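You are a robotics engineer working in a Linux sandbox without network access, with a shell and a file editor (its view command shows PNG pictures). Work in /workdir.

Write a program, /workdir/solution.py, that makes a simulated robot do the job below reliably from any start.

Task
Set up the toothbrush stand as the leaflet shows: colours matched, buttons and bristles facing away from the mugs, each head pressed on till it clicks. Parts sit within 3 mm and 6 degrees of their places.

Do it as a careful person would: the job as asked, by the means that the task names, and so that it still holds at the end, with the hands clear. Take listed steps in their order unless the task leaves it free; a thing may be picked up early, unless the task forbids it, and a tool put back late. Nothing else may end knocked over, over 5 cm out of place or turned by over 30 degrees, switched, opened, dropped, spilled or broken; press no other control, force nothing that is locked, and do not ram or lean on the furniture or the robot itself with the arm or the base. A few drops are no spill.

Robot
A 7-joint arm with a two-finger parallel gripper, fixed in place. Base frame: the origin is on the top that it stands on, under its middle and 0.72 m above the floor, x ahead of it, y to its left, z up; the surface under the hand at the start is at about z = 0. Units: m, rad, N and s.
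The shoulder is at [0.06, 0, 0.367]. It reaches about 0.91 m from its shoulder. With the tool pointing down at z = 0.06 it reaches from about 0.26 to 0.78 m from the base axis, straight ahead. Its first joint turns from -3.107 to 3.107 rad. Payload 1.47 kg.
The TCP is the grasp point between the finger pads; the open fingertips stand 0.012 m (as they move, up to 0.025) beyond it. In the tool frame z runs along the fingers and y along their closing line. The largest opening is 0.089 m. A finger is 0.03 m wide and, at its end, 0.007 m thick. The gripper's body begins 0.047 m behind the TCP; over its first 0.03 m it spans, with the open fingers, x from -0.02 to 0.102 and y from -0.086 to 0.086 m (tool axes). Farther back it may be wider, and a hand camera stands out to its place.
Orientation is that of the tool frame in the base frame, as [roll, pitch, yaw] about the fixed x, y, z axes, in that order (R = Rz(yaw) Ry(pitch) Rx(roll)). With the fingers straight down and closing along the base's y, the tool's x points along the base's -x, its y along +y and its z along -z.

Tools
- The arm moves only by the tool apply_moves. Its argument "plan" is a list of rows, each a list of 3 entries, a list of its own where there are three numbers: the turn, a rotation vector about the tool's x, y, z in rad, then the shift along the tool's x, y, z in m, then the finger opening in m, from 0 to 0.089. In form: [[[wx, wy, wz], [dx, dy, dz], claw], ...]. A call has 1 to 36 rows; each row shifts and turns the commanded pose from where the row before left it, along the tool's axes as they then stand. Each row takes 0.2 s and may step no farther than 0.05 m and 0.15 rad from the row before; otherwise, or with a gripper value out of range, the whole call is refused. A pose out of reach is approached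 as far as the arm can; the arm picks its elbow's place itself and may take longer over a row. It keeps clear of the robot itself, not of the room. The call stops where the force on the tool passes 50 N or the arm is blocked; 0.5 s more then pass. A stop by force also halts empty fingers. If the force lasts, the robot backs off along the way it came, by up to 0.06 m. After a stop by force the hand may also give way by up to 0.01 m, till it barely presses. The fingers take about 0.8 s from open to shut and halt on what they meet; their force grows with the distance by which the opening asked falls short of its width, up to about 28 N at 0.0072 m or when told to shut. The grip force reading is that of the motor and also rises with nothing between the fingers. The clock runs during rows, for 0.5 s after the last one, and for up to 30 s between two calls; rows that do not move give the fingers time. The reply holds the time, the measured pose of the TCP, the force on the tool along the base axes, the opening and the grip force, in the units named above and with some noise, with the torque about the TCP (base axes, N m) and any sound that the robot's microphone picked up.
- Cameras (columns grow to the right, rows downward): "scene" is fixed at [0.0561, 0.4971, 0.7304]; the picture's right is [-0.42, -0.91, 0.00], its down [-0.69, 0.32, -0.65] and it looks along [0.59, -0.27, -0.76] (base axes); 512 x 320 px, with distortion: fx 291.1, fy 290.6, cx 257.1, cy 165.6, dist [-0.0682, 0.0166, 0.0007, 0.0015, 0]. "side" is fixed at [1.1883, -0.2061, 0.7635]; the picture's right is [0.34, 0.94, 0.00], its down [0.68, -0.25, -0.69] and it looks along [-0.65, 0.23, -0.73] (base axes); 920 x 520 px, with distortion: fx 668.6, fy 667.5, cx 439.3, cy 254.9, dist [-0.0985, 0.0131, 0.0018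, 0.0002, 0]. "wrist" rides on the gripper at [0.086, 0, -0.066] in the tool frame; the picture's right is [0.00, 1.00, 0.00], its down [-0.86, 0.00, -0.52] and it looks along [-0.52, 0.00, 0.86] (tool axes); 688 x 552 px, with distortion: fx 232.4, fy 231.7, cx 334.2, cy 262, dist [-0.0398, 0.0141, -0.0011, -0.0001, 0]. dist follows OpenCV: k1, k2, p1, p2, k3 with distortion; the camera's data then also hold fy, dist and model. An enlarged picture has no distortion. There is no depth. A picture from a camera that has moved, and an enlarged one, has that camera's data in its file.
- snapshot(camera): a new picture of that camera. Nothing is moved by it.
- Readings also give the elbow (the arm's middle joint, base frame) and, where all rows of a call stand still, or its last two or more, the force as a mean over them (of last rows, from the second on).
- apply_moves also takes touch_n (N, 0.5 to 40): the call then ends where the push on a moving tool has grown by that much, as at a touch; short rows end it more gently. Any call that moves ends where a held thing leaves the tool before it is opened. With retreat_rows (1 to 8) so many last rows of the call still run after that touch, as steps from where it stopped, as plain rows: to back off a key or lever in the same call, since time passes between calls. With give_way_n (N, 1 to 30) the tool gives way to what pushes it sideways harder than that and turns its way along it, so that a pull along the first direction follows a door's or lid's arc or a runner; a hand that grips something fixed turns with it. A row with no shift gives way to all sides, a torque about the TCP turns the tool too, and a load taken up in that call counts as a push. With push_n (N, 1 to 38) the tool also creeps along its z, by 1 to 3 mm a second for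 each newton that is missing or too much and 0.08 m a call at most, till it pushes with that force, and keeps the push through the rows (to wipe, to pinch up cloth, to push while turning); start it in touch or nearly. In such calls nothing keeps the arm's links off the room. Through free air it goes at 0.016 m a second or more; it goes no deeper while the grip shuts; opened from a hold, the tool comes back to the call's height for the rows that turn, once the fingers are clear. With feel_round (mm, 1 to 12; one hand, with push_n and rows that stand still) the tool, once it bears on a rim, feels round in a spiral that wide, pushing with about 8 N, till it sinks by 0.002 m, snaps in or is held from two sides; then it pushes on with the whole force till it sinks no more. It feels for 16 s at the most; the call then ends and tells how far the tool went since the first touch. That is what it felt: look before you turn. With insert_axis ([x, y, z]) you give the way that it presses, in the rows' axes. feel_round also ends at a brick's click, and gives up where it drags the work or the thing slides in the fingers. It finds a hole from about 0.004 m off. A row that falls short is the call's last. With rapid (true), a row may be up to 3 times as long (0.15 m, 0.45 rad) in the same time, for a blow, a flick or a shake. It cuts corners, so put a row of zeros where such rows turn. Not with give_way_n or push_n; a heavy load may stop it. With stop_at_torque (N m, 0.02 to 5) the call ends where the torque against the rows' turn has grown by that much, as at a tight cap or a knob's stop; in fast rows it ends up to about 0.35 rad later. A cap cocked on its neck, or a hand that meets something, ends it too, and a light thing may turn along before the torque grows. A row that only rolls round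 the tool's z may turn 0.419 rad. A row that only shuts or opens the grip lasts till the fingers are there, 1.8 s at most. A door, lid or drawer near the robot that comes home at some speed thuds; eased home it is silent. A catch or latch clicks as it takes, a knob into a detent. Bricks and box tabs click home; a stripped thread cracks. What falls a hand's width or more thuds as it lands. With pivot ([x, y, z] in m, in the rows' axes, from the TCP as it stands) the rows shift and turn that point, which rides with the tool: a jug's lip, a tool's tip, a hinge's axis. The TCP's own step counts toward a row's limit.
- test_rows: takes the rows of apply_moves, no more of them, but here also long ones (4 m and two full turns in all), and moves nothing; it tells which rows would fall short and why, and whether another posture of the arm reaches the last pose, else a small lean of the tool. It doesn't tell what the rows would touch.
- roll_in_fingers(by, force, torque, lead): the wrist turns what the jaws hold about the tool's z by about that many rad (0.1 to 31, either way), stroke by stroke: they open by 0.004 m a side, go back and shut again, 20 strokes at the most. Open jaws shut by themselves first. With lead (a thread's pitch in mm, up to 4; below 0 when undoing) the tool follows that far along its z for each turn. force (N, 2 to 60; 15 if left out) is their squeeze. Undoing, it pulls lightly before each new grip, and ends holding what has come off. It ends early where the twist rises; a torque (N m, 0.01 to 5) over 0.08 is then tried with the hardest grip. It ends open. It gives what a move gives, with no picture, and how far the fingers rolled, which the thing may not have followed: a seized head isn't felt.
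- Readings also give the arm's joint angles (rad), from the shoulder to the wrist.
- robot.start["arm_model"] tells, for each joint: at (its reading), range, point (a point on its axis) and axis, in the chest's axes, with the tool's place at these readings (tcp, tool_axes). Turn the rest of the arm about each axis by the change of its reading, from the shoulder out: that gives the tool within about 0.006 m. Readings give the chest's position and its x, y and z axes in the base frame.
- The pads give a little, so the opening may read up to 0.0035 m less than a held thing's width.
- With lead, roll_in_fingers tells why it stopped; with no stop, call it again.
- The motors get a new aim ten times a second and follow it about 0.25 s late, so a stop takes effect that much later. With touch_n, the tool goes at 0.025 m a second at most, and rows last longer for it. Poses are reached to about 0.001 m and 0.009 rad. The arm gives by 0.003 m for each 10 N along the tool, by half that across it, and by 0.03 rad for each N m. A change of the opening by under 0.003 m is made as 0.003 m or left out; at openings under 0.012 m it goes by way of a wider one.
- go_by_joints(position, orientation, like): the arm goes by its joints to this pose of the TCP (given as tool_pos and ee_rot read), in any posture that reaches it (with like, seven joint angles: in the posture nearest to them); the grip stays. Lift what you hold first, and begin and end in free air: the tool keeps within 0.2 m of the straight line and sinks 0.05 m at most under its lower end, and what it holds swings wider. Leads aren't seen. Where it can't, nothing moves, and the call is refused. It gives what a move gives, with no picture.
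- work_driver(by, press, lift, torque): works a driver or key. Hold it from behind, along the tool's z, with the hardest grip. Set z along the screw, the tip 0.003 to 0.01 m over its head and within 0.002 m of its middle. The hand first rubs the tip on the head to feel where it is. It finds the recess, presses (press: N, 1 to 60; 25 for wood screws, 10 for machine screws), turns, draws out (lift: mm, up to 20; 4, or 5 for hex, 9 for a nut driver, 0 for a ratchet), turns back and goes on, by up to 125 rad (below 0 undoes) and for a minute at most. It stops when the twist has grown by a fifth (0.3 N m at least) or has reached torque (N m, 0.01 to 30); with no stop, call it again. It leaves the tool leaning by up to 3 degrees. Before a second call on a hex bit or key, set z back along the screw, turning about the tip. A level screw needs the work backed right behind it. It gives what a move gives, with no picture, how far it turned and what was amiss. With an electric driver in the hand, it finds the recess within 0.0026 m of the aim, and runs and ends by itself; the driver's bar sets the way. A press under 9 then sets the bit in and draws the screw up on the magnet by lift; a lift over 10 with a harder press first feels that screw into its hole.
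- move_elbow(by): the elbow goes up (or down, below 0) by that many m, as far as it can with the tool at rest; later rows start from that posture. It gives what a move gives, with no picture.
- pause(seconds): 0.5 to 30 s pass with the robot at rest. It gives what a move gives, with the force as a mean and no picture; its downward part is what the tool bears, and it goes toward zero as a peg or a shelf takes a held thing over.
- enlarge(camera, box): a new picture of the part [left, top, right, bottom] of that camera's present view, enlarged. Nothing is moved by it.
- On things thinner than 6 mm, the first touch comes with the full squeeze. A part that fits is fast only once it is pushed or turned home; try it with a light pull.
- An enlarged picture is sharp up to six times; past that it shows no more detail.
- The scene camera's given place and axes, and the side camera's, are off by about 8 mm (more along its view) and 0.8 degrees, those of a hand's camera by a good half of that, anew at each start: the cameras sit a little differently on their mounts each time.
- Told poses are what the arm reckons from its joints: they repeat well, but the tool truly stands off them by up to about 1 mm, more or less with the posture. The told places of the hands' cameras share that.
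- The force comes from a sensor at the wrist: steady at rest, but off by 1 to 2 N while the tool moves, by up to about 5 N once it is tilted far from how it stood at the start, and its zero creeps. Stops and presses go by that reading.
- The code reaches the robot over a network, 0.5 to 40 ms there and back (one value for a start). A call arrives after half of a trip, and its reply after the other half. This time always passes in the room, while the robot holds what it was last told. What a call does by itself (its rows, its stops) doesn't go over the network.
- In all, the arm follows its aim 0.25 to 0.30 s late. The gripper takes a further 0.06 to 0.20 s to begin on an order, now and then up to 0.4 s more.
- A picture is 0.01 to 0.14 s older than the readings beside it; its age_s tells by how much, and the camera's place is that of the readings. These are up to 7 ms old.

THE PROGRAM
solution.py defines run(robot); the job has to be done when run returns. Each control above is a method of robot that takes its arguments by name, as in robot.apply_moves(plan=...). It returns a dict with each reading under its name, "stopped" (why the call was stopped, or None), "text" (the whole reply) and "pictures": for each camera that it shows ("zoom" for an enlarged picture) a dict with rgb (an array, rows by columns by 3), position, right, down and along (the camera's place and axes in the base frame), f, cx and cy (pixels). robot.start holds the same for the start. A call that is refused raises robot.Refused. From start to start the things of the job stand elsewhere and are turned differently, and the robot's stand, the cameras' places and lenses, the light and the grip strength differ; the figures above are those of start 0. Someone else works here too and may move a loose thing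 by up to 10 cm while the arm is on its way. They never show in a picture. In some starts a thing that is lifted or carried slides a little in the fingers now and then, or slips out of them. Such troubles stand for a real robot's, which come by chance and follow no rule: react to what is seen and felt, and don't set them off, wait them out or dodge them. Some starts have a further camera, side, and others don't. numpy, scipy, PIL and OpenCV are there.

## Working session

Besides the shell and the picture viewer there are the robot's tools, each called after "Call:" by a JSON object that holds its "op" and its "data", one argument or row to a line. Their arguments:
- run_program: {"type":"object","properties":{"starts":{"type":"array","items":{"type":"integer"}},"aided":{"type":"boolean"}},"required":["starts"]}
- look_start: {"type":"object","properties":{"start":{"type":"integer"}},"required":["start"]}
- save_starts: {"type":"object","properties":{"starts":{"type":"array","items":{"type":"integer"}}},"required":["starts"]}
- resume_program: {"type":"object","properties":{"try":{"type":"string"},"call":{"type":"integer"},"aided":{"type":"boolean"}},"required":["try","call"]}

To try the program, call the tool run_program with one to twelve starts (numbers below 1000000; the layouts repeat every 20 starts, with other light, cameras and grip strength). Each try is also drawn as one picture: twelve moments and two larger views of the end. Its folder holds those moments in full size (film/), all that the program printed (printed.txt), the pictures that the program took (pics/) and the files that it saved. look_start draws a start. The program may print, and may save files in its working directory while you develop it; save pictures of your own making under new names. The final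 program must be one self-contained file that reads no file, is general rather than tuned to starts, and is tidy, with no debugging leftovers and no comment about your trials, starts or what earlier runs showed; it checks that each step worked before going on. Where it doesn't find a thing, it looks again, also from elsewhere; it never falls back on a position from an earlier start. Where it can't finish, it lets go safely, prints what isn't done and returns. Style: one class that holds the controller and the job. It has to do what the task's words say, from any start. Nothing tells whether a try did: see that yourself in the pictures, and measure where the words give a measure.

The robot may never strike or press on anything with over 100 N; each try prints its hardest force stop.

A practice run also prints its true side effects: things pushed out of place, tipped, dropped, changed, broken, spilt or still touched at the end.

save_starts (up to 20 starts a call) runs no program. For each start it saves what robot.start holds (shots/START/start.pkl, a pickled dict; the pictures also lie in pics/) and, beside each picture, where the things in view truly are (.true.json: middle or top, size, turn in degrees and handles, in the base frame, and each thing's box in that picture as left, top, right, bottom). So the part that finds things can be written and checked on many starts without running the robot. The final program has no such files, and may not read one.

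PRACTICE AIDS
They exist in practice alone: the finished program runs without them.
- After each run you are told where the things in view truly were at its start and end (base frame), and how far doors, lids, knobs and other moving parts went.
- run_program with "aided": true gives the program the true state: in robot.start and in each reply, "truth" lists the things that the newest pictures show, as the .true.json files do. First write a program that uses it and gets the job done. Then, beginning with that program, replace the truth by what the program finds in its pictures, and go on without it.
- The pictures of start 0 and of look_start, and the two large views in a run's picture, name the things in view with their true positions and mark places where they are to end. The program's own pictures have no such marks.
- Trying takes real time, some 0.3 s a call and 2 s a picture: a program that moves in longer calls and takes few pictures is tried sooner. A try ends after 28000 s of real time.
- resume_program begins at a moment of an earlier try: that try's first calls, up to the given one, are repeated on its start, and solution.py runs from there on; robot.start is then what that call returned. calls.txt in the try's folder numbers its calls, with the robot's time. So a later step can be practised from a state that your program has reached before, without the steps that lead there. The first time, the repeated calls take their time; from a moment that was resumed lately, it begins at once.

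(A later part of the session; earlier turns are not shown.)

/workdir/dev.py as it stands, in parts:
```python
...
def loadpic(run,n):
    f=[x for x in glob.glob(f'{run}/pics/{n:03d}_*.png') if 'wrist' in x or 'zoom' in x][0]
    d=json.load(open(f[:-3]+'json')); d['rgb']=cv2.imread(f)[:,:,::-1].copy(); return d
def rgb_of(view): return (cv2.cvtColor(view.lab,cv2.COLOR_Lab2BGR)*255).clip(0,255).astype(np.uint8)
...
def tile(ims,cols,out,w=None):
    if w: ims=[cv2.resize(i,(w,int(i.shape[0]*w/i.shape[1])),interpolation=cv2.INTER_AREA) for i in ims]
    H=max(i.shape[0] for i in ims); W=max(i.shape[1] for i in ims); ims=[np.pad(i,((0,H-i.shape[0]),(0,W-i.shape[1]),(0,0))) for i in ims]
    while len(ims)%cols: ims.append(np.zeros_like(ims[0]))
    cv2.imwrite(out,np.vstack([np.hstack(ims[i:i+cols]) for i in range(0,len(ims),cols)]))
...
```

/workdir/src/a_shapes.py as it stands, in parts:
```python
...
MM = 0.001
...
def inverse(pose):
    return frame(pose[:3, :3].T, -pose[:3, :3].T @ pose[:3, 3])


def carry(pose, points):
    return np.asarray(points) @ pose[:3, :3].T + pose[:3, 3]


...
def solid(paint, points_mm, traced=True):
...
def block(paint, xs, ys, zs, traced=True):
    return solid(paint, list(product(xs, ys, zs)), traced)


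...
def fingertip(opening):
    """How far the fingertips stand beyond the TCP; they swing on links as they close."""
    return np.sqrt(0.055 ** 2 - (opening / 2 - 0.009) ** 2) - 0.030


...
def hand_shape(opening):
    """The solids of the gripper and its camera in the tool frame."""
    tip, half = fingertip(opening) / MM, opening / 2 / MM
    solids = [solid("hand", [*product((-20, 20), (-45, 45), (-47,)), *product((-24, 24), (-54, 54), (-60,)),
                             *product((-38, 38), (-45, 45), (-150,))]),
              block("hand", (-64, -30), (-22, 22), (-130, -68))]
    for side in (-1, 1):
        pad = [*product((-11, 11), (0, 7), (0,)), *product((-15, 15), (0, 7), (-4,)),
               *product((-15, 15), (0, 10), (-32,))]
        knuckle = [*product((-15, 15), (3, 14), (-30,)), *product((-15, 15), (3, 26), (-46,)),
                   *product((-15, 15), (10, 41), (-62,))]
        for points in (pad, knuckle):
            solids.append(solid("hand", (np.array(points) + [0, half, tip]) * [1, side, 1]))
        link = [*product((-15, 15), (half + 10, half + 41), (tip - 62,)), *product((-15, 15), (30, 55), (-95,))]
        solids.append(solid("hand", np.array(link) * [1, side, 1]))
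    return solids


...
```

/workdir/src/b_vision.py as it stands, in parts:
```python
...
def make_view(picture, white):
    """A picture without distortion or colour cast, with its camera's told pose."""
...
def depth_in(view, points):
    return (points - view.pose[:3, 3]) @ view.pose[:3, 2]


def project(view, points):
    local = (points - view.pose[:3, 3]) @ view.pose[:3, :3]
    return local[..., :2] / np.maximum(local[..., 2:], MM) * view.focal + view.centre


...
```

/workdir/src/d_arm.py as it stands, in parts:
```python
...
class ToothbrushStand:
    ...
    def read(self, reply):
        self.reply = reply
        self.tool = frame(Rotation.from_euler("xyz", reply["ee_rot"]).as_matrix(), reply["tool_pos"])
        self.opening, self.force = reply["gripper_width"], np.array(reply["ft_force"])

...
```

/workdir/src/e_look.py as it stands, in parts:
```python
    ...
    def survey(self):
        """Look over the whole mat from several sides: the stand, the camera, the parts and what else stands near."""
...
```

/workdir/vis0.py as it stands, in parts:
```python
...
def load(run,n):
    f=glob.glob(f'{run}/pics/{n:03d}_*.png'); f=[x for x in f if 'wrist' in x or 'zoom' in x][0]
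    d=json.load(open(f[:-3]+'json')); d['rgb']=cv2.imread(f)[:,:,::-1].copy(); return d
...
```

```bash
cd /workdir; cat src/e_look.py src/z_run.py src/dbg.py x_survey.py src/x_survey.py 2>/dev/null; cat dev.py
```

```text
    # Looking

    def look(self, at=None):
        """A picture of the hand camera; with `at`, enlarged round these points."""
        if at is None:
            picture = self.robot.snapshot(camera="wrist")["pictures"]["wrist"]
        else:
            self.lens.pose = self.tool @ self.mount @ self.correction
            pixels = np.clip(project(self.lens, at), 0, self.lens.size)
            half = np.clip((np.ptp(pixels, axis=0) / 2 + 12) / self.lens.size, 1 / 12, 0.5).max() * self.lens.size
            middle = np.clip((pixels.min(0) + pixels.max(0)) / 2, half, self.lens.size - half)
            box = np.r_[middle - half, middle + half].astype(int).tolist()
            picture = self.robot.enlarge(camera="wrist", box=box)["pictures"]["zoom"]
        view = make_view(picture, self.white)
        view.pose, view.tool = view.told @ self.correction, view.told @ inverse(self.mount)
        view.hand = [SimpleNamespace(pose=view.tool, shape=hand_shape(round(self.opening, 3)))]
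        dbg_view(self, view)  #DBG
        return view

    def viewpoint(self, target, wrist_turn, lean, distance):
        """The tool pose from which the camera looks at the target."""
        tool = frame(pointing(self.azimuth(frame(None, target)) + np.pi - wrist_turn, lean))
        camera = tool @ self.mount
        return shifted(tool, target - distance * camera[:3, 2] - camera[:3, 3])

    def locate_stand(self):
        """Find the stand roughly, from the first pictures or else by looking round."""
        guesses = [find_stand(make_view(picture, white_of(picture["rgb"])), self.mat + PLATE)
                   for picture in self.robot.start["pictures"].values()]
        targets = [pose[:3, 3] for score, pose, _ in sorted(guesses, key=lambda guess: -guess[0]) if score > 0.7]
        targets += [self.pivots[0] * [1, 1, 0] + turn(UP * angle * DEG) @ [0.45, 0, 0] for angle in (0, -50, 50, -95, 95)]
        for target in targets:
            goal = self.viewpoint(target, 0, -0.2, 0.45)
            if np.isfinite(self.postures([goal])[2][0]):
                self.unfold(goal)
                view = self.look()
                score, pose, order = find_stand(view, self.mat + PLATE)
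                if score > 0.85:
                    self.stand = new_thing("stand", order, pose)
                    return view
        raise RuntimeError("the stand was not found")

    def calibrate(self, views):
        """Fit the stand's pose and the camera's true place on the hand to several pictures together."""
        first, drift = self.stand.pose, np.zeros(12)
        sigma = np.array([20 * MM, 20 * MM, 0.02 * MM, 1e-6, 1e-6, 5 * DEG, *[5 * MM] * 3, *[DEG] * 3])
        for reach in np.array([13, 10, 7, 5, 3, 2, 1.5, 1.5]) * MM:
            parts = []
            for view in views:
                line = outline(view, self.stand, self.others(self.stand))
                span = max(2.5, reach * view.focal[0] / depth_in(view, line.points).mean())
                rates = np.c_[pixel_rates(view, line, self.stand.pose), -pixel_rates(view, line, view.pose)]
                parts.append((rates, *find_edges(view, line, span), np.full(len(rates), max(1.0, span / 3))))
            drift += solve_edges(*map(np.concatenate, zip(*parts)), drift, sigma)
            self.stand.pose, self.correction = twisted(first, drift[:6], first), frame(turn(drift[9:]), drift[6:9])
            for view in views:
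                view.pose = view.told @ self.correction
        dbg('cal', (drift[6:9] / MM).round(2), (drift[9:] / DEG).round(2), show(self.stand.pose), likeness(views, self.stand))  #DBG
        if likeness(views, self.stand) < 0.7:
            raise RuntimeError("the pictures of the stand don't agree")

    def survey(self):
        """Look over the whole mat from several sides: the stand, the camera, the parts and what else stands near."""
        wide, close = [self.locate_stand()], []
        for spot, wrist_turn, lean, distance in (((0.02, 0.02), 1.5, 0, 0.35), ((-0.17, -0.06), 0.5, -0.3, 0.36),
                                                 ((0, 0.02), 0, -0.4, 0.33), ((0, 0.02), -0.9, 0.15, 0.35),
                                                 ((0, 0.02), -1.7, -0.1, 0.34), ((0.18, -0.05), -0.3, 0, 0.36)):
            goal = self.viewpoint(carry(self.stand.pose, (*spot, 0)), wrist_turn, lean, distance)
            goal = raised(goal, max(0, 0.26 - goal[2, 3]))
            if self.route(goal) is None:
                continue
            self.travel(goal)
            wide.append(self.look())
            if abs(spot[0]) < 0.1:
                close.append(self.look(skin(self.stand)))
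        self.calibrate(close)
        for view in wide:
            view.pose = view.told @ self.correction
        self.things = [new_thing(kind, colour, None) for kind in ("mug", "handle", "ring") for colour in self.stand.colour]
        self.things += [new_thing("tube", None, None)] + [new_thing("head", None, None) for _ in ROW]
        for thing in self.things:
            self.search(thing, wide)
        points = np.vstack([triangulate(a, b) for a, b in zip(wide, wide[1:])])
        self.clutter = self.without_parts(points)
        dbg_save('survey', wide, close, self.clutter, self.stand, self.things, self.correction)  #DBG

    def without_parts(self, points):
        """Those of the points that lie close together, above the table and on none of the parts, with a margin."""
        points = points[(points[:, 2] > 0.04) & (np.linalg.norm(points - self.stand.pose[:3, 3], axis=1) < 0.7)
                        & (np.linalg.norm((points - self.pivots[0])[:, :2], axis=1) > 0.17)]
        known = np.vstack([skin(thing)[::5] for thing in self.others()])
        points = points[cKDTree(known).query(points)[0] > 0.03]
        points = points[cKDTree(points).query_ball_point(points, 0.03, return_length=True) > 3]
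        points = (points[:, None] + 0.02 * np.vstack([np.eye(3), -np.eye(3)])).reshape(-1, 3)
        return points[np.unique((points // 0.015).astype(int), axis=0, return_index=True)[1]]

    def search(self, thing, views, near=None):
        """Find a thing that stands on the mat, anywhere or within a hand's span of `near`."""
        if near is None:
            grid = np.mgrid[-0.5:0.45:2.5 * MM, -0.3:0.24:2.5 * MM].reshape(2, -1).T
            feet = carry(self.stand.pose, np.c_[grid, np.full(len(grid), -PLATE)])
        else:
            grid = np.mgrid[-0.14:0.14:1.5 * MM, -0.14:0.14:1.5 * MM].reshape(2, -1).T
            feet = np.c_[grid + near[:2], np.full(len(grid), self.mat)]
        others = self.others(thing, self.held)
        taken = np.vstack([skin(other)[:, :2] for other in others])
        feet = feet[cKDTree(taken).query(feet[:, :2], distance_upper_bound=0.02)[0] > 8 * MM]
        scores = probe_scores(views, thing, feet, UP)
        best, best_pose = 0.5, None
        for k in peaks(scores, feet, 12 * MM, 4):
            thing.pose = upright(*feet[k])
            fit(views, thing, STANDING * [1, 1, 0, 0, 0, 0], others)
            best_spin(views, thing, others)
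            score = fit(views, thing, STANDING, others)
            dbg2('   cand', thing.name, round(scores[k], 2), round(score, 2), show(thing.pose))  #DBG
            if score > best:
                best, best_pose = score, thing.pose
        thing.pose = best_pose
        dbg('search', thing.name, round(best, 2), show(best_pose))  #DBG
        return best_pose is not None


def run(robot):
    ToothbrushStand(robot).run()

import pickle, time, os
np.set_printoptions(precision=4, suppress=True, linewidth=170)
_S = SimpleNamespace(job=None, n=0, t0=time.time())
def show(p):
    return 'None' if p is None else f"({p[0,3]*1e3:.1f},{p[1,3]*1e3:.1f},{p[2,3]*1e3:.1f}) yaw {yaw_of(p)/DEG:.1f} tilt {tilt_of(p)/DEG:.1f}"
def _log(*a):
    with open('log.txt', 'a') as f: print(f"[{_S.job.reply['clock'] if _S.job else 0:.0f}|c{_S.n}]", *a, file=f)
def dbg(*a): _log(*a)
def dbg2(*a): _log('  .', *a)
def dbg_reply(job, rows, options):
    _S.job = job; _S.n += 1; r = job.reply
    extra = [l for l in r['text'].split('\n') if l.split(':')[0] not in ('clock','tool_pos','ee_rot','ft_force','moment','gripper_width','gripper_force','joint angles','elbow','chest position','chest axes') and not l.startswith('joints allow')]
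    _log('  >', len(rows), options or '', r['tool_pos'], 'F', r['ft_force'], 'w', r['gripper_width'], r['gripper_force'], 'q', np.round(r['joint angles'], 1).tolist(), r['stopped'] or '', *extra)
def dbg_view(job, view):
    _S.job = job; _S.n += 1; view.n = _S.n
def dbg_save(name, *items):
    def slim(x):
        if isinstance(x, list): return [slim(y) for y in x]
        if hasattr(x, 'lab'): return SimpleNamespace(told=x.told, tool=x.tool)
        return x
    pickle.dump([slim(i) for i in items], open(name + '.pkl', 'wb'))
def dbg_draw(view, things, others=(), tag=''):
    im = (cv2.cvtColor(view.lab, cv2.COLOR_Lab2BGR) * 255).clip(0, 255).astype(np.uint8)
    for t in things:
        if t.pose is None: continue
        l = outline(view, t, [o for o in others if o is not t], count=110)
        for p in l.pixels: cv2.circle(im, tuple(np.round(p * 16).astype(int)), 10, (0, 0, 255), -1, cv2.LINE_AA, 4)
    im = im[::-1, ::-1].copy(); cv2.putText(im, f'{view.n} {tag}', (4, 20), 0, 0.7, (0, 255, 255), 2)
    cv2.imwrite(f'd{view.n:03d}.jpg', im, [cv2.IMWRITE_JPEG_QUALITY, 88])
def run(robot):
    j=ToothbrushStand(robot); t=time.process_time(); j.survey(); dbg('cpu',time.process_time()-t)
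    for w in (0.089,0.03):
        j.set_grip(w); j.look(carry(j.tool,[(x,y,z) for x in (-.015,.015) for y in (-w/2-.01,w/2+.01) for z in (-0.01,0.025)]))
import json,glob,time,sys,pickle
exec(open('/workdir/src/a_shapes.py').read()+open('/workdir/src/b_vision.py').read()+open('/workdir/src/c_search.py').read())
np.set_printoptions(precision=4,suppress=True,linewidth=160)
def loadpic(run,n):
    f=[x for x in glob.glob(f'{run}/pics/{n:03d}_*.png') if 'wrist' in x or 'zoom' in x][0]
    d=json.load(open(f[:-3]+'json')); d['rgb']=cv2.imread(f)[:,:,::-1].copy(); return d
def rgb_of(view): return (cv2.cvtColor(view.lab,cv2.COLOR_Lab2BGR)*255).clip(0,255).astype(np.uint8)
def overlay(view,things,others=(),edges=False,flip=True):
    im=rgb_of(view)
    for t in things:
        l=outline(view,t,[o for o in others if o is not t],count=150)
        for p in l.pixels: cv2.circle(im,tuple(np.round(p*16).astype(int)),10,(0,0,255),-1,cv2.LINE_AA,4)
    return im[::-1,::-1].copy() if flip else im
def tile(ims,cols,out,w=None):
    if w: ims=[cv2.resize(i,(w,int(i.shape[0]*w/i.shape[1])),interpolation=cv2.INTER_AREA) for i in ims]
    H=max(i.shape[0] for i in ims); W=max(i.shape[1] for i in ims); ims=[np.pad(i,((0,H-i.shape[0]),(0,W-i.shape[1]),(0,0))) for i in ims]
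    while len(ims)%cols: ims.append(np.zeros_like(ims[0]))
    cv2.imwrite(out,np.vstack([np.hstack(ims[i:i+cols]) for i in range(0,len(ims),cols)]))
def show(p): return f"({p[0,3]*1e3:.2f},{p[1,3]*1e3:.2f},{p[2,3]*1e3:.2f}) yaw {yaw_of(p)/DEG:.1f} tilt {tilt_of(p)/DEG:.1f}"
```

```bash
cd /workdir; for s in 0 3 18; do echo == $s; cat runs/007_start$s/log.txt | grep -v cand | cut -c1-220; cat runs/007_start$s/printed.txt; done; ls shots/0 shots/0/pics 2>/dev/null; cat runs/007_start0/calls.txt
```

```text
== 0
[2|c1]   > 5  [0.5266, -0.086, 0.3689] F [0.0, -0.2, -0.1] w 0.0888 0.1 q [0.2, -0.0, -0.4, 1.9, -0.0, 1.2, 3.0] 
[7|c2]   > 2  [0.6021, -0.0819, 0.3685] F [-0.2, -0.1, 0.1] w 0.0888 0.0 q [-0.1, 0.1, -0.1, 1.9, 0.0, 1.0, -0.0] 
[11|c4]   > 18  [0.4833, -0.1507, 0.2609] F [0.0, -0.1, 0.1] w 0.0888 0.0 q [-0.1, 0.0, -0.2, 2.2, 0.0, 0.9, 1.3]  mean force: [-0.03, -0.01, 0.22]
[15|c7]   > 15  [0.6971, -0.1518, 0.2867] F [0.0, 0.1, 0.0] w 0.0888 0.0 q [-0.2, 0.5, -0.0, 1.6, -0.2, 0.8, 0.6]  mean force: [0.11, 0.05, 0.13]
[19|c9]   > 15  [0.4953, -0.0706, 0.2589] F [0.1, 0.0, 0.1] w 0.0888 0.1 q [-0.2, -0.2, 0.0, 2.6, -0.0, 0.3, 0.0]  mean force: [-0.06, 0.21, 0.1]
[22|c12]   > 13  [0.5972, 0.0133, 0.2604] F [0.3, 0.1, -0.2] w 0.0888 0.1 q [0.0, 0.4, 0.0, 1.7, -0.1, 1.2, -0.6]  mean force: [0.21, 0.06, 0.09]
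[25|c15]   > 12  [0.5054, -0.0067, 0.2602] F [0.2, 0.1, 0.0] w 0.0888 0.0 q [-0.1, 0.0, 0.1, 2.2, 0.1, 0.9, -1.7]  mean force: [0.1, -0.03, -0.07]
[28|c18]   > 13  [0.5077, 0.1588, 0.2693] F [0.0, 0.0, 0.0] w 0.0888 0.0 q [0.1, 0.1, 0.3, 2.1, -0.0, 1.0, -0.2]  mean force: [-0.05, 0.09, -0.11]
[28|c19] cal [-0.81  0.06  1.87] [ 0.67 -0.07 -0.35] (520.8,-58.2,26.0) yaw 135.3 tilt 0.0 0.9195312500000002
[28|c19] search blue mug 0.86 (650.7,-331.4,8.0) yaw 21.9 tilt 0.0
[28|c19] search pink mug 0.67 (587.0,-268.3,8.0) yaw -2.0 tilt 0.0
[28|c19] search green mug 0.82 (717.5,-282.4,8.0) yaw -13.9 tilt 0.0
[28|c19] search yellow mug 0.81 (653.9,-200.9,8.0) yaw -0.9 tilt 0.0
[28|c19] search blue handle 0.65 (277.9,38.2,8.0) yaw -88.8 tilt 0.0
[28|c19] search pink handle 0.61 (220.9,94.7,8.0) yaw -90.7 tilt 0.0
[28|c19] search green handle 0.74 (337.9,98.5,8.0) yaw 149.2 tilt 0.0
[28|c19] search yellow handle 0.68 (280.8,154.9,8.0) yaw -92.5 tilt 0.0
[28|c19] search blue ring 1.0 (604.4,-24.9,8.0) yaw -1.9 tilt 0.0
[28|c19] search pink ring 0.8 (750.6,-203.9,8.0) yaw -6.0 tilt 0.0
[28|c19] search green ring 0.96 (568.9,13.1,8.0) yaw 0.8 tilt 0.0
[28|c19] search yellow ring 0.88 (594.0,113.5,8.0) yaw -6.7 tilt 0.0
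[28|c19] search tube 0.68 (561.8,170.4,8.0) yaw 161.0 tilt 0.0
[28|c19] search head 0.56 (671.1,-48.7,8.0) yaw 120.0 tilt 0.0
[28|c19] search head 0.53 (713.7,-90.9,8.0) yaw 151.8 tilt 0.0
[28|c19] search head 0.51 (756.2,-133.3,8.0) yaw 124.9 tilt 0.0
[28|c19] search head 0.5 None
[28|c19] cpu 24.526719927000002
[53|c20]   > 3  [0.5077, 0.1587, 0.2694] F [0.0, -0.2, 0.1] w 0.0888 0.0 q [0.1, 0.1, 0.3, 2.1, -0.0, 1.0, -0.2]  mean force: [0.05, 0.04, 0.07]
[55|c22]   > 3  [0.5077, 0.1587, 0.2693] F [0.1, 0.0, 0.0] w 0.03 0.0 q [0.1, 0.1, 0.3, 2.1, -0.0, 1.0, -0.2]  mean force: [0.04, 0.04, 0.06]
== 3
[2|c1]   > 4  [0.399, -0.2863, 0.3683] F [0.3, -0.1, -0.2] w 0.0888 0.0 q [-0.7, -0.1, 0.0, 2.0, 0.0, 1.2, 2.4] 
[6|c2]   > 2  [0.3677, -0.4766, 0.3685] F [0.4, 0.0, -0.1] w 0.0888 0.1 q [-0.9, 0.2, -0.1, 1.8, 0.0, 1.0, -0.0] 
[10|c4]   > 18  [0.2371, -0.4472, 0.2602] F [0.3, -0.3, 0.0] w 0.0888 0.1 q [-1.0, 0.1, -0.2, 2.1, 0.0, 0.9, 1.3]  mean force: [0.21, -0.16, -0.01]
[14|c7]   > 16  [0.3931, -0.6043, 0.2866] F [-0.2, 0.0, 0.1] w 0.0888 0.1 q [-1.0, 0.6, -0.1, 1.4, -0.1, 0.9, 0.6]  mean force: [0.12, 0.04, 0.16]
[18|c9]   > 15  [0.3097, -0.4047, 0.2594] F [0.1, 0.0, 0.0] w 0.0888 0.1 q [-1.0, -0.1, -0.0, 2.5, -0.0, 0.3, 0.0]  mean force: [0.11, 0.08, -0.05]
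[21|c12]   > 13  [0.4399, -0.4243, 0.26] F [0.1, 0.0, 0.1] w 0.0888 0.0 q [-0.9, 0.5, 0.1, 1.6, -0.1, 1.2, -0.6]  mean force: [0.11, -0.02, 0.03]
[24|c15]   > 12  [0.3653, -0.3688, 0.2603] F [0.3, 0.0, 0.1] w 0.0888 0.0 q [-1.1, 0.1, 0.2, 2.1, 0.1, 0.9, -1.7]  mean force: [0.25, 0.04, 0.0]
[28|c18]   > 14  [0.4779, -0.2603, 0.2687] F [0.0, -0.1, 0.1] w 0.0888 0.1 q [-0.8, 0.1, 0.2, 2.1, -0.0, 1.0, -0.2]  mean force: [0.03, -0.02, 0.12]
[28|c19] cal [1.72 0.77 1.48] [-0.06 -0.12  0.82] (327.5,-408.5,26.0) yaw 89.2 tilt 0.0 0.9210937500000002
[28|c19] search blue mug 0.81 (192.1,-699.0,8.0) yaw -20.8 tilt 0.0
[28|c19] search pink mug 0.6 (222.6,-601.7,8.0) yaw -1.6 tilt 0.0
[28|c19] search green mug 0.75 (335.0,-715.4,8.0) yaw 7.9 tilt 0.0
[28|c19] search yellow mug 0.76 (309.2,-625.0,8.0) yaw 0.1 tilt 0.0
[28|c19] search blue handle 0.7 (228.0,-166.9,8.0) yaw 94.5 tilt 0.0
[28|c19] search pink handle 0.55 (229.1,-86.8,8.0) yaw -172.1 tilt 0.0
[28|c19] search green handle 0.71 (312.9,-168.0,8.0) yaw 103.3 tilt 0.0
[28|c19] search yellow handle 0.6 (314.0,-87.9,8.0) yaw -117.2 tilt 0.0
[28|c19] search blue ring 0.91 (421.9,-266.2,8.0) yaw 3.0 tilt 0.0
[28|c19] search pink ring 0.71 (382.4,-446.1,8.0) yaw 1.8 tilt 0.0
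[28|c19] search green ring 0.86 (487.0,-405.4,8.0) yaw -1.0 tilt 0.0
[28|c19] search yellow ring 0.75 (500.8,-283.4,8.0) yaw -0.7 tilt 0.0
[28|c19] search tube 0.66 (497.7,-212.6,8.0) yaw -3.3 tilt 0.0
[28|c19] search head 0.5 None
[28|c19] search head 0.5 None
[28|c19] search head 0.5 None
[28|c19] search head 0.5 None
[28|c19] cpu 23.850846592
[52|c20]   > 3  [0.4777, -0.2604, 0.2687] F [0.1, -0.2, 0.1] w 0.0888 0.1 q [-0.8, 0.1, 0.2, 2.1, -0.0, 1.0, -0.2]  mean force: [0.03, -0.15, 0.18]
[54|c22]   > 3  [0.4777, -0.2604, 0.2687] F [0.1, -0.3, 0.1] w 0.0304 0.0 q [-0.8, 0.1, 0.2, 2.1, -0.0, 1.0, -0.2]  mean force: [0.03, -0.14, 0.18]
== 18
[2|c1]   > 4  [0.4611, -0.0324, 0.3684] F [-0.1, -0.2, -0.3] w 0.0888 0.0 q [1.3, -0.7, -1.1, 2.1, -0.6, 1.4, -2.7] 
[6|c2]   > 2  [0.5748, 0.2728, 0.3684] F [-0.2, -0.2, -0.1] w 0.0888 0.1 q [0.5, 0.2, -0.0, 1.7, 0.0, 1.0, -0.0] 
[11|c4]   > 18  [0.5385, 0.1296, 0.2596] F [0.0, -0.1, -0.2] w 0.0888 0.1 q [0.5, 0.2, -0.2, 2.1, 0.0, 0.9, 1.3]  mean force: [-0.11, -0.16, -0.04]
[15|c7]   > 16  [0.704, 0.2903, 0.2864] F [-0.1, -0.1, -0.1] w 0.0888 0.1 q [0.5, 0.7, -0.0, 1.3, -0.2, 0.9, 0.6]  mean force: [-0.08, -0.12, 0.03]
[18|c9]   > 15  [0.5044, 0.2079, 0.2586] F [0.1, -0.4, -0.1] w 0.0888 0.1 q [0.4, -0.0, 0.1, 2.5, 0.0, 0.3, -0.0]  mean force: [-0.04, -0.29, -0.05]
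[22|c12]   > 13  [0.5397, 0.3354, 0.2602] F [0.0, -0.3, -0.2] w 0.0888 0.1 q [0.5, 0.5, 0.2, 1.5, -0.2, 1.2, -0.6]  mean force: [-0.05, -0.49, -0.02]
[25|c15]   > 12  [0.4751, 0.267, 0.2604] F [-0.1, -0.2, 0.2] w 0.0888 0.1 q [0.2, 0.2, 0.3, 2.1, 0.1, 0.9, -1.6]  mean force: [-0.05, -0.1, 0.14]
[28|c18]   > 14  [0.3762, 0.3698, 0.2679] F [0.1, -0.2, 0.0] w 0.0888 0.1 q [0.5, 0.1, 0.4, 2.1, -0.1, 1.0, -0.2]  mean force: [-0.09, -0.15, 0.07]
[28|c19] cal [ 0.05 -4.41 -0.98] [-0.56  0.14 -0.05] (509.4,227.3,26.0) yaw -179.4 tilt 0.0 0.9296875
[28|c19] search blue mug 0.91 (718.1,89.9,8.0) yaw 2.9 tilt 0.0
[28|c19] search pink mug 0.63 (544.0,394.1,8.0) yaw 0.6 tilt 0.0
[28|c19] search green mug 0.85 (723.2,411.3,8.0) yaw 4.4 tilt 0.0
[28|c19] search yellow mug 0.69 (737.5,226.9,8.0) yaw -12.0 tilt 0.0
[28|c19] search blue handle 0.64 (270.0,122.0,8.0) yaw -49.6 tilt 0.0
[28|c19] search pink handle 0.56 (189.6,121.0,8.0) yaw -161.1 tilt 0.0
[28|c19] search green handle 0.71 (269.3,207.3,8.0) yaw -85.5 tilt 0.0
[28|c19] search yellow handle 0.66 (189.4,206.5,8.0) yaw -76.9 tilt 0.0
[28|c19] search blue ring 0.95 (538.4,334.8,8.0) yaw 0.6 tilt 0.0
[28|c19] search pink ring 0.67 (441.5,285.7,8.0) yaw 1.1 tilt 0.0
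[28|c19] search green ring 0.93 (490.7,285.4,8.0) yaw -0.1 tilt 0.0
[28|c19] search yellow ring 0.74 (628.0,296.0,8.0) yaw 1.8 tilt 0.0
[28|c19] search tube 0.78 (276.7,313.5,8.0) yaw 56.5 tilt 0.0
[28|c19] search head 0.53 (608.4,341.3,8.0) yaw 165.6 tilt 0.0
[28|c19] search head 0.5 None
[28|c19] search head 0.5 None
[28|c19] search head 0.5 None
[28|c19] cpu 24.028256394
[53|c20]   > 3  [0.3762, 0.3698, 0.2679] F [0.1, -0.3, 0.0] w 0.0888 0.0 q [0.5, 0.1, 0.4, 2.1, -0.1, 1.0, -0.2]  mean force: [-0.01, -0.17, -0.01]
[55|c22]   > 3  [0.3761, 0.3702, 0.2678] F [0.1, 0.1, -0.2] w 0.0296 0.1 q [0.5, 0.1, 0.4, 2.1, -0.1, 1.0, -0.2]  mean force: [0.06, -0.19, 0.04]
shots/0:
pics
start.pkl

shots/0/pics:
000_scene.json
000_scene.png
000_scene.true.json
000_side.json
000_side.png
000_side.true.json
000_wrist.json
000_wrist.png
000_wrist.true.json
1 1.9 s apply_moves
2 6.0 s go_by_joints
3 7.0 s apply_moves
4 7.0 s snapshot
5 11.3 s apply_moves
6 11.3 s snapshot
7 11.4 s enlarge
8 15.1 s apply_moves
9 15.1 s snapshot
10 18.7 s apply_moves
11 18.7 s snapshot
12 18.8 s enlarge
13 22.0 s apply_moves
14 22.1 s snapshot
15 22.1 s enlarge
16 25.2 s apply_moves
17 25.2 s snapshot
18 25.3 s enlarge
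19 28.5 s apply_moves
20 28.5 s snapshot
21 53.3 s apply_moves
22 53.3 s enlarge
23 55.1 s apply_moves
24 55.1 s enlarge
```

```bash
cd /workdir; cat sheet.py; python3 sheet.py runs/007_start3 v/s3.png 3 620 5 8 11 14 17 21; ls runs/007_start3/pics | tr '\n' ' '
```

```text
import cv2,glob,numpy as np,sys
def sheet(run,ns,out,cols,w=688,flip=True):
    ims=[]
    for n in ns:
        f=glob.glob(f'{run}/pics/{n:03d}_*.png')[0]; i=cv2.imread(f)
        if flip and i.shape[1]==688: i=i[::-1,::-1]
        i=cv2.resize(i,(w,int(i.shape[0]*w/i.shape[1])),interpolation=cv2.INTER_AREA)
        cv2.putText(i,str(n),(4,18),0,0.6,(0,0,255),2)
        ims.append(i)
    H=max(i.shape[0] for i in ims); ims=[np.pad(i,((0,H-i.shape[0]),(0,0),(0,0))) for i in ims]
    while len(ims)%cols: ims.append(np.zeros_like(ims[0]))
    cv2.imwrite(out,np.vstack([np.hstack(ims[i:i+cols]) for i in range(0,len(ims),cols)]))
if __name__=='__main__':
    sheet(sys.argv[1],list(map(int,sys.argv[5:])),sys.argv[2],int(sys.argv[3]),int(sys.argv[4]))
000_scene.json 000_scene.png 000_side.json 000_side.png 000_wrist.json 000_wrist.png 005_wrist.json 005_wrist.png 008_wrist.json 008_wrist.png 009_zoom.json 009_zoom.png 011_wrist.json 011_wrist.png 014_wrist.json 014_wrist.png 015_zoom.json 015_zoom.png 017_wrist.json 017_wrist.png 018_zoom.json 018_zoom.png 021_wrist.json 021_wrist.png 022_zoom.json 022_zoom.png 024_wrist.json 024_wrist.png 027_zoom.json 027_zoom.png 029_zoom.json 029_zoom.png 
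```

View /workdir/v/s3.png

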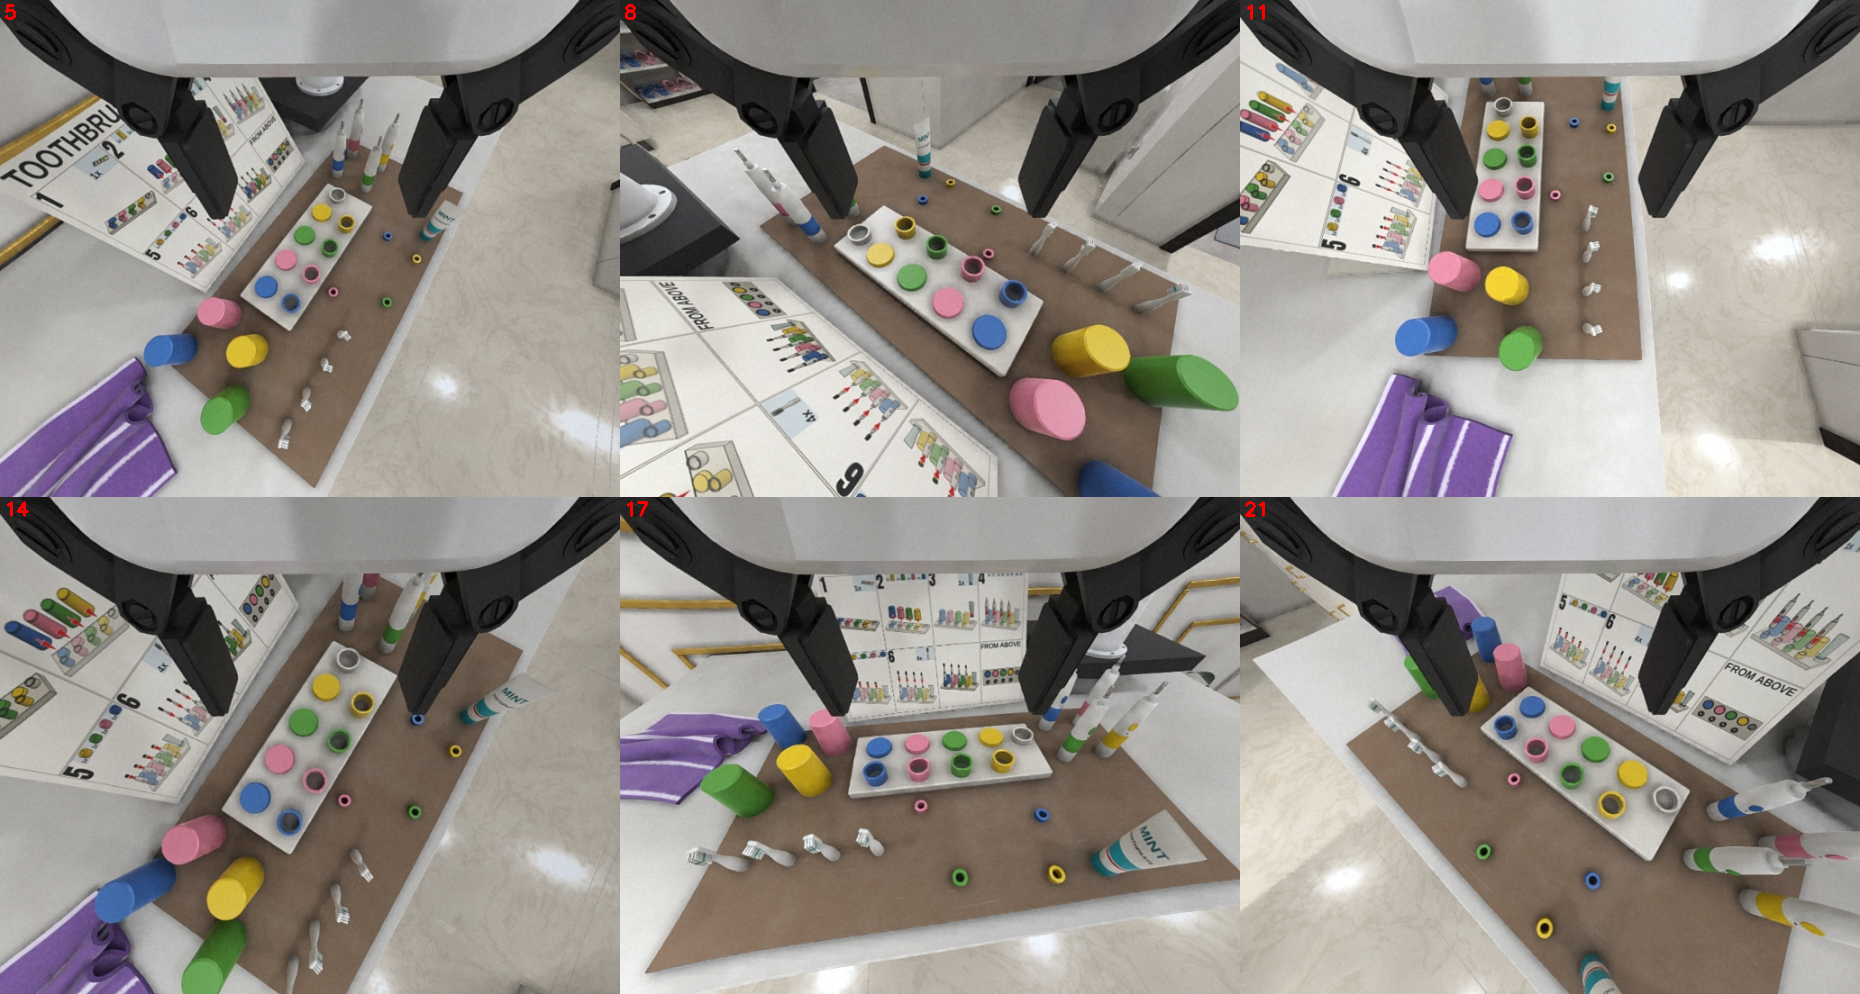

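View /workdir/start0/pics/000_side.png

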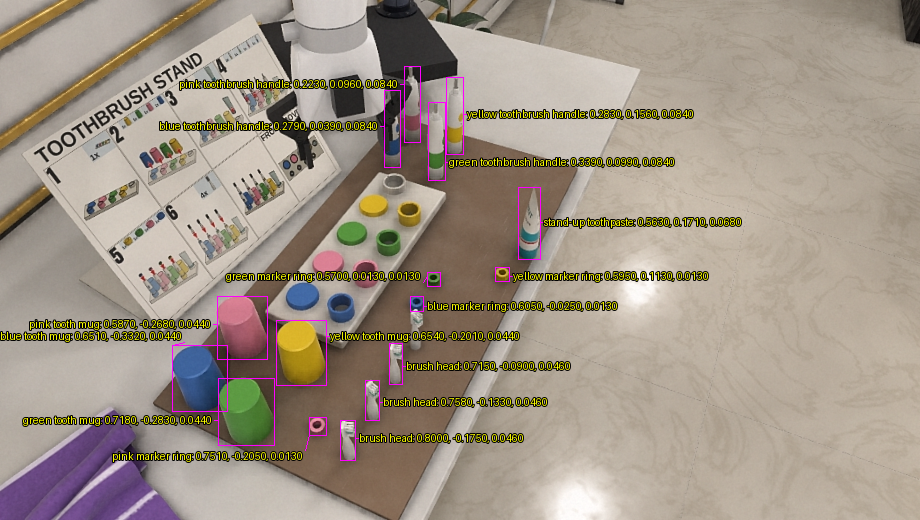

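```bash
cd /workdir; for s in 0 3 18; do echo == $s; cat runs/007_start$s/log.txt | grep "cand head" | cut -c1-120; done; python3 - <<'E'
import json,glob
for s in (3,18):
    seen={}
    for f in glob.glob(f'/workdir/shots/{s}/pics/*.true.json'):
        d=json.load(open(f))
        if s==3 and 'scene' in f: print(json.dumps(d)[:900])
E
```

```text
== 0
[28|c19]   .    cand head 0.88 0.56 (671.1,-48.7,8.0) yaw 120.0 tilt 0.0
[28|c19]   .    cand head 0.81 0.5 (756.2,-133.3,8.0) yaw 124.8 tilt 0.0
[28|c19]   .    cand head 0.8 0.53 (713.7,-90.9,8.0) yaw 151.8 tilt 0.0
[28|c19]   .    cand head 0.63 0.31 (798.6,-175.9,8.0) yaw 158.7 tilt 0.0
[28|c19]   .    cand head 0.81 0.5 (756.2,-133.3,8.0) yaw 124.8 tilt 0.0
[28|c19]   .    cand head 0.8 0.53 (713.7,-90.9,8.0) yaw 151.8 tilt 0.0
[28|c19]   .    cand head 0.63 0.31 (798.6,-175.9,8.0) yaw 158.7 tilt 0.0
[28|c19]   .    cand head 0.5 0.11 (249.5,201.2,8.0) yaw -106.5 tilt 0.0
[28|c19]   .    cand head 0.81 0.51 (756.2,-133.3,8.0) yaw 124.9 tilt 0.0
[28|c19]   .    cand head 0.63 0.31 (798.6,-175.9,8.0) yaw 158.7 tilt 0.0
[28|c19]   .    cand head 0.5 0.11 (249.5,201.2,8.0) yaw -106.5 tilt 0.0
[28|c19]   .    cand head 0.33 0.08 (317.3,172.2,8.0) yaw -44.2 tilt 0.0
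[28|c19]   .    cand head 0.63 0.32 (798.6,-175.9,8.0) yaw 158.5 tilt 0.0
[28|c19]   .    cand head 0.5 0.11 (249.5,201.2,8.0) yaw -106.5 tilt 0.0
[28|c19]   .    cand head 0.33 0.08 (317.3,172.2,8.0) yaw -44.2 tilt 0.0
[28|c19]   .    cand head 0.32 0.07 (682.2,-364.6,8.0) yaw 9.3 tilt 0.0
== 3
[28|c19]   .    cand head 0.88 0.44 (438.3,-510.0,8.0) yaw 74.6 tilt 0.0
[28|c19]   .    cand head 0.8 0.38 (437.6,-569.9,8.0) yaw 102.9 tilt 0.0
[28|c19]   .    cand head 0.77 0.46 (436.9,-630.1,8.0) yaw 76.1 tilt 0.0
[28|c19]   .    cand head 0.73 0.33 (436.3,-689.9,8.0) yaw 109.6 tilt 0.0
[28|c19]   .    cand head 0.88 0.44 (438.3,-510.0,8.0) yaw 74.6 tilt 0.0
[28|c19]   .    cand head 0.8 0.38 (437.6,-569.9,8.0) yaw 102.9 tilt 0.0
[28|c19]   .    cand head 0.77 0.46 (436.9,-630.1,8.0) yaw 76.1 tilt 0.0
[28|c19]   .    cand head 0.73 0.33 (436.3,-689.9,8.0) yaw 109.6 tilt 0.0
[28|c19]   .    cand head 0.88 0.44 (438.3,-510.0,8.0) yaw 74.6 tilt 0.0
[28|c19]   .    cand head 0.8 0.38 (437.6,-569.9,8.0) yaw 102.9 tilt 0.0
[28|c19]   .    cand head 0.77 0.46 (436.9,-630.1,8.0) yaw 76.1 tilt 0.0
[28|c19]   .    cand head 0.73 0.33 (436.3,-689.9,8.0) yaw 109.6 tilt 0.0
[28|c19]   .    cand head 0.88 0.44 (438.3,-510.0,8.0) yaw 74.6 tilt 0.0
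[28|c19]   .    cand head 0.8 0.38 (437.6,-569.9,8.0) yaw 102.9 tilt 0.0
[28|c19]   .    cand head 0.77 0.46 (436.9,-630.1,8.0) yaw 76.1 tilt 0.0
[28|c19]   .    cand head 0.73 0.33 (436.3,-689.9,8.0) yaw 109.6 tilt 0.0
== 18
[28|c19]   .    cand head 0.88 0.53 (608.4,341.3,8.0) yaw 165.6 tilt 0.0
[28|c19]   .    cand head 0.79 0.48 (668.2,342.1,8.0) yaw -164.2 tilt 0.0
[28|c19]   .    cand head 0.74 0.29 (731.2,349.6,8.0) yaw -17.8 tilt 0.0
[28|c19]   .    cand head 0.65 0.27 (788.3,342.3,8.0) yaw -155.8 tilt 0.0
[28|c19]   .    cand head 0.79 0.5 (668.2,342.1,8.0) yaw -164.4 tilt 0.0
[28|c19]   .    cand head 0.74 0.29 (731.2,349.6,8.0) yaw -17.8 tilt 0.0
[28|c19]   .    cand head 0.65 0.27 (788.3,342.3,8.0) yaw -155.8 tilt 0.0
[28|c19]   .    cand head 0.4 0.22 (672.5,347.5,8.0) yaw -91.2 tilt 0.0
[28|c19]   .    cand head 0.79 0.5 (668.2,342.1,8.0) yaw -164.4 tilt 0.0
[28|c19]   .    cand head 0.74 0.29 (731.2,349.6,8.0) yaw -17.8 tilt 0.0
[28|c19]   .    cand head 0.65 0.27 (788.3,342.3,8.0) yaw -155.8 tilt 0.0
[28|c19]   .    cand head 0.4 0.22 (672.5,347.5,8.0) yaw -91.2 tilt 0.0
[28|c19]   .    cand head 0.79 0.5 (668.2,342.1,8.0) yaw -164.4 tilt 0.0
[28|c19]   .    cand head 0.74 0.29 (731.2,349.6,8.0) yaw -17.8 tilt 0.0
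[28|c19]   .    cand head 0.65 0.27 (788.3,342.3,8.0) yaw -155.8 tilt 0.0
[28|c19]   .    cand head 0.4 0.22 (672.5,347.5,8.0) yaw -91.2 tilt 0.0
{"time_s": 0.0, "things": [{"name": "blue tooth mug", "centre": [0.195, -0.703, 0.044], "size": [0.057, 0.056, 0.072], "yaw": -55.0, "tilt": 0, "foot_top_z": [0.008, 0.08], "box": [283, 258, 314, 294]}, {"name": "blue toothbrush handle", "centre": [0.225, -0.17, 0.084], "size": [0.027, 0.027, 0.151], "yaw": 95.0, "tilt": 0, "foot_top_z": [0.008, 0.159], "box": [62, 171, 102, 210]}, {"name": "blue marker ring", "centre": [0.42, -0.267, 0.013], "size": [0.02, 0.019, 0.01], "yaw": -158.0, "tilt": 0, "foot_top_z": [0.008, 0.018], "box": [161, 153, 169, 160]}, {"name": "pink tooth mug", "centre": [0.225, -0.605, 0.044], "size": [0.057, 0.056, 0.072], "yaw": 90.0, "tilt": 0, "foot_top_z": [0.008, 0.08], "box": [244, 231, 269, 266]}, {"name": "pink toothbrush handle", "centre": [0.225, -0.09, 0.084], "size": [0.027, 0.027, 0.151], "yaw": 107.0, "tilt": 0, "foot_top_z": [0.008, 0.159], "box": [3
```

```bash
cd /workdir; cat > t4.py <<'E'
from dev import *
run='runs/007_start0'
S=pickle.load(open(run+'/survey.pkl','rb'))
print([type(x) for x in S])
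E
python3 t4.py; python3 sheet.py runs/007_start0 v/s0.png 2 688 27 29
```

```text
[<class 'list'>, <class 'list'>, <class 'numpy.ndarray'>, <class 'types.SimpleNamespace'>, <class 'list'>, <class 'numpy.ndarray'>]
```

View /workdir/v/s0.png

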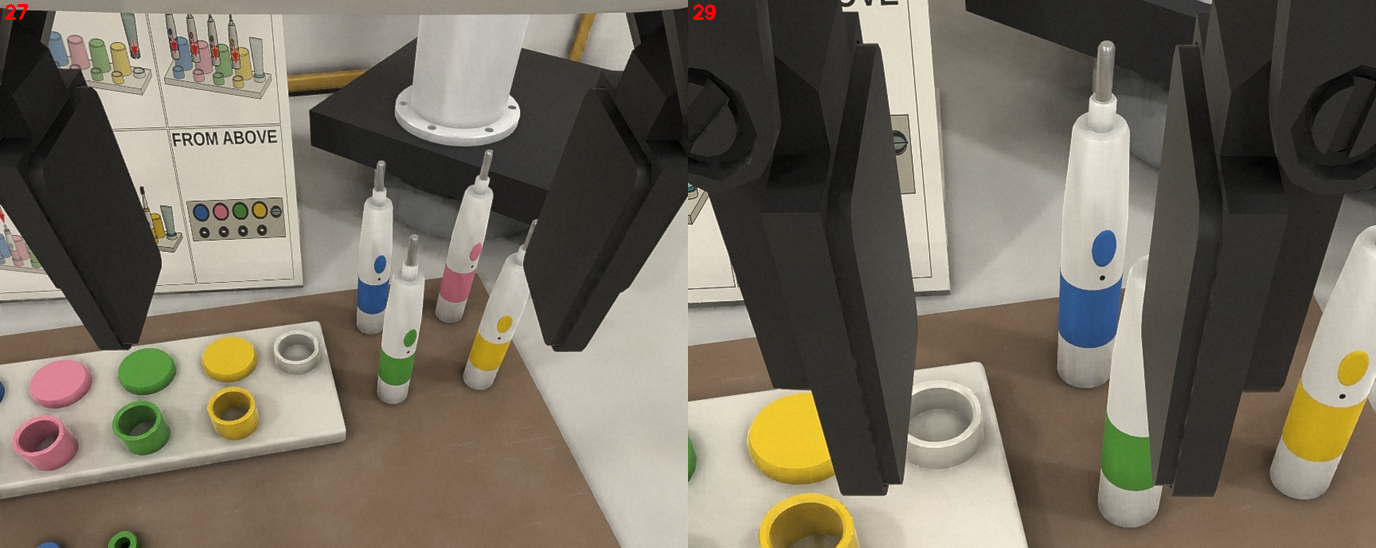

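```bash
cd /workdir; cat > t4.py <<'E'
from dev import *
run='runs/007_start0'
S=pickle.load(open(run+'/survey.pkl','rb'))
cor=S[5]; mount=inverse(S[0][0].tool)@S[0][0].told
print(mount)
ims=[]
for n,w in ((24,0.0888),(27,0.0888),(29,0.030)):
    v=make_view(loadpic(run,n),np.ones(3)); tool=v.told@inverse(mount); v.pose=v.told@cor
    im=rgb_of(v); im=(255*(im/255.)**0.55).astype(np.uint8)
    for b in hand_shape(w):
        P=carry(tool,b.points); P=P[depth_in(v,P)>0.005]
        h=cv2.convexHull(project(v,P).astype(np.float32))
        cv2.polylines(im,[np.round(h*16).astype(np.int32)],True,(0,0,255),1,cv2.LINE_AA,4)
    ims.append(im[::-1,::-1].copy())
tile(ims,3,'v/o.png')
E
python3 t4.py
```

```text
[[ 0.003  -0.8567 -0.5157  0.0873]
 [ 1.      0.0029  0.0011 -0.0002]
 [ 0.0005 -0.5157  0.8567 -0.0656]
 [ 0.      0.      0.      1.    ]]
```

View /workdir/v/o.png

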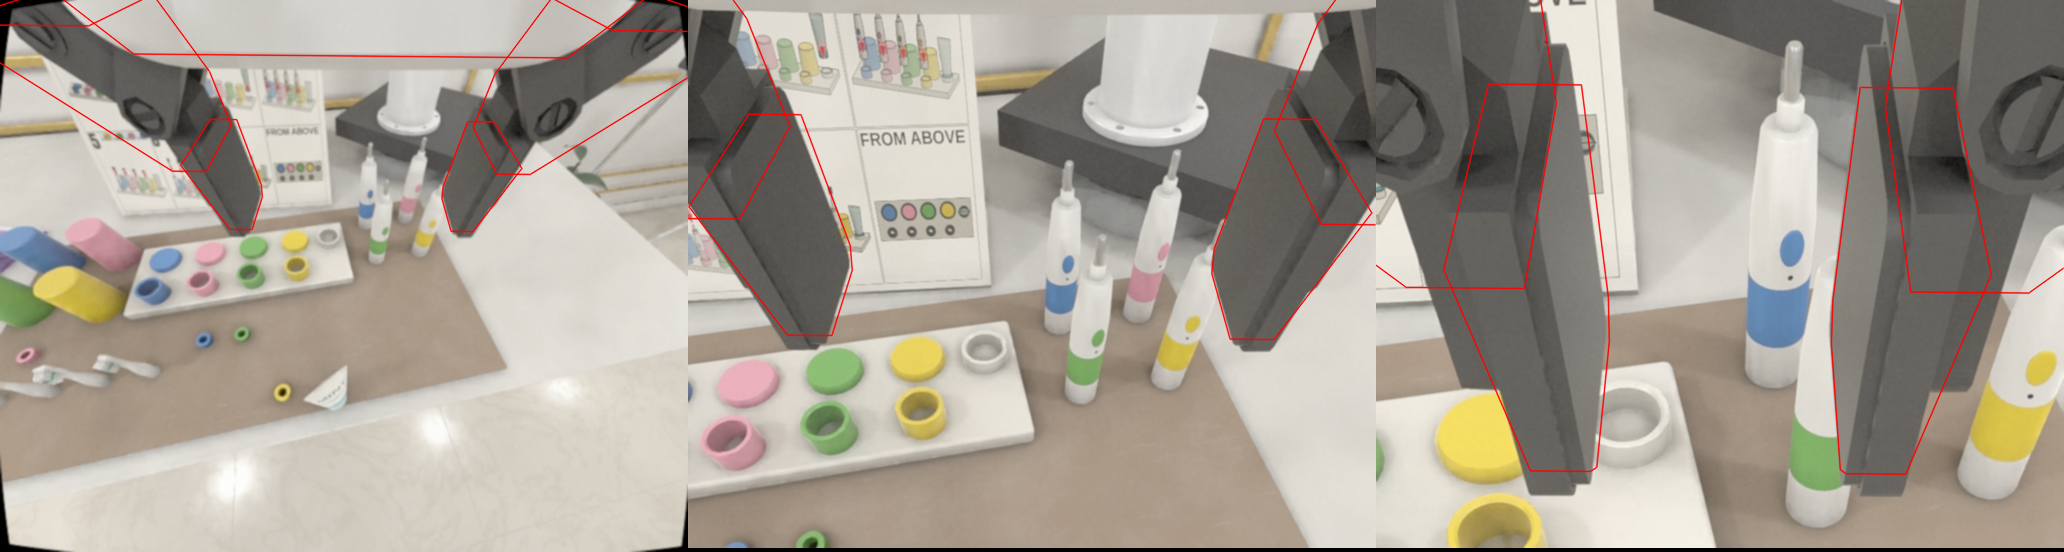

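```bash
cd /workdir; python3 - <<'E'
s=open('src/a_shapes.py').read()
a=s.index('    tip, half = fingertip(opening) / MM'); b=s.index('        for points in (pad, knuckle):')
s=s[:a]+'''    tip, half = fingertip(opening) / MM, opening / 2 / MM
    solids = [solid("hand", [*product((-20, 20), (-36, 36), (-44,)), *product((-21, 21), (-54, 54), (-60,)),
                             *product((-38, 38), (-45, 45), (-150,))]),
              block("hand", (-64, -30), (-22, 22), (-130, -68))]
    for side in (-1, 1):
        pad = [*product((-13, 13), (0, 7), (1,)), *product((-15, 15), (0, 8), (-3,)),
               *product((-15, 15), (0, 10), (-37,))]
        knuckle = [*product((-14, 14), (4, 14), (-16,)), *product((-14, 14), (4, 27), (-46,)),
                   *product((-15, 15), (10, 41), (-62,))]
'''+s[b:]
open('src/a_shapes.py','w').write(s)
E
python3 t4.py
```

```text
[[ 0.003  -0.8567 -0.5157  0.0873]
 [ 1.      0.0029  0.0011 -0.0002]
 [ 0.0005 -0.5157  0.8567 -0.0656]
 [ 0.      0.      0.      1.    ]]
```

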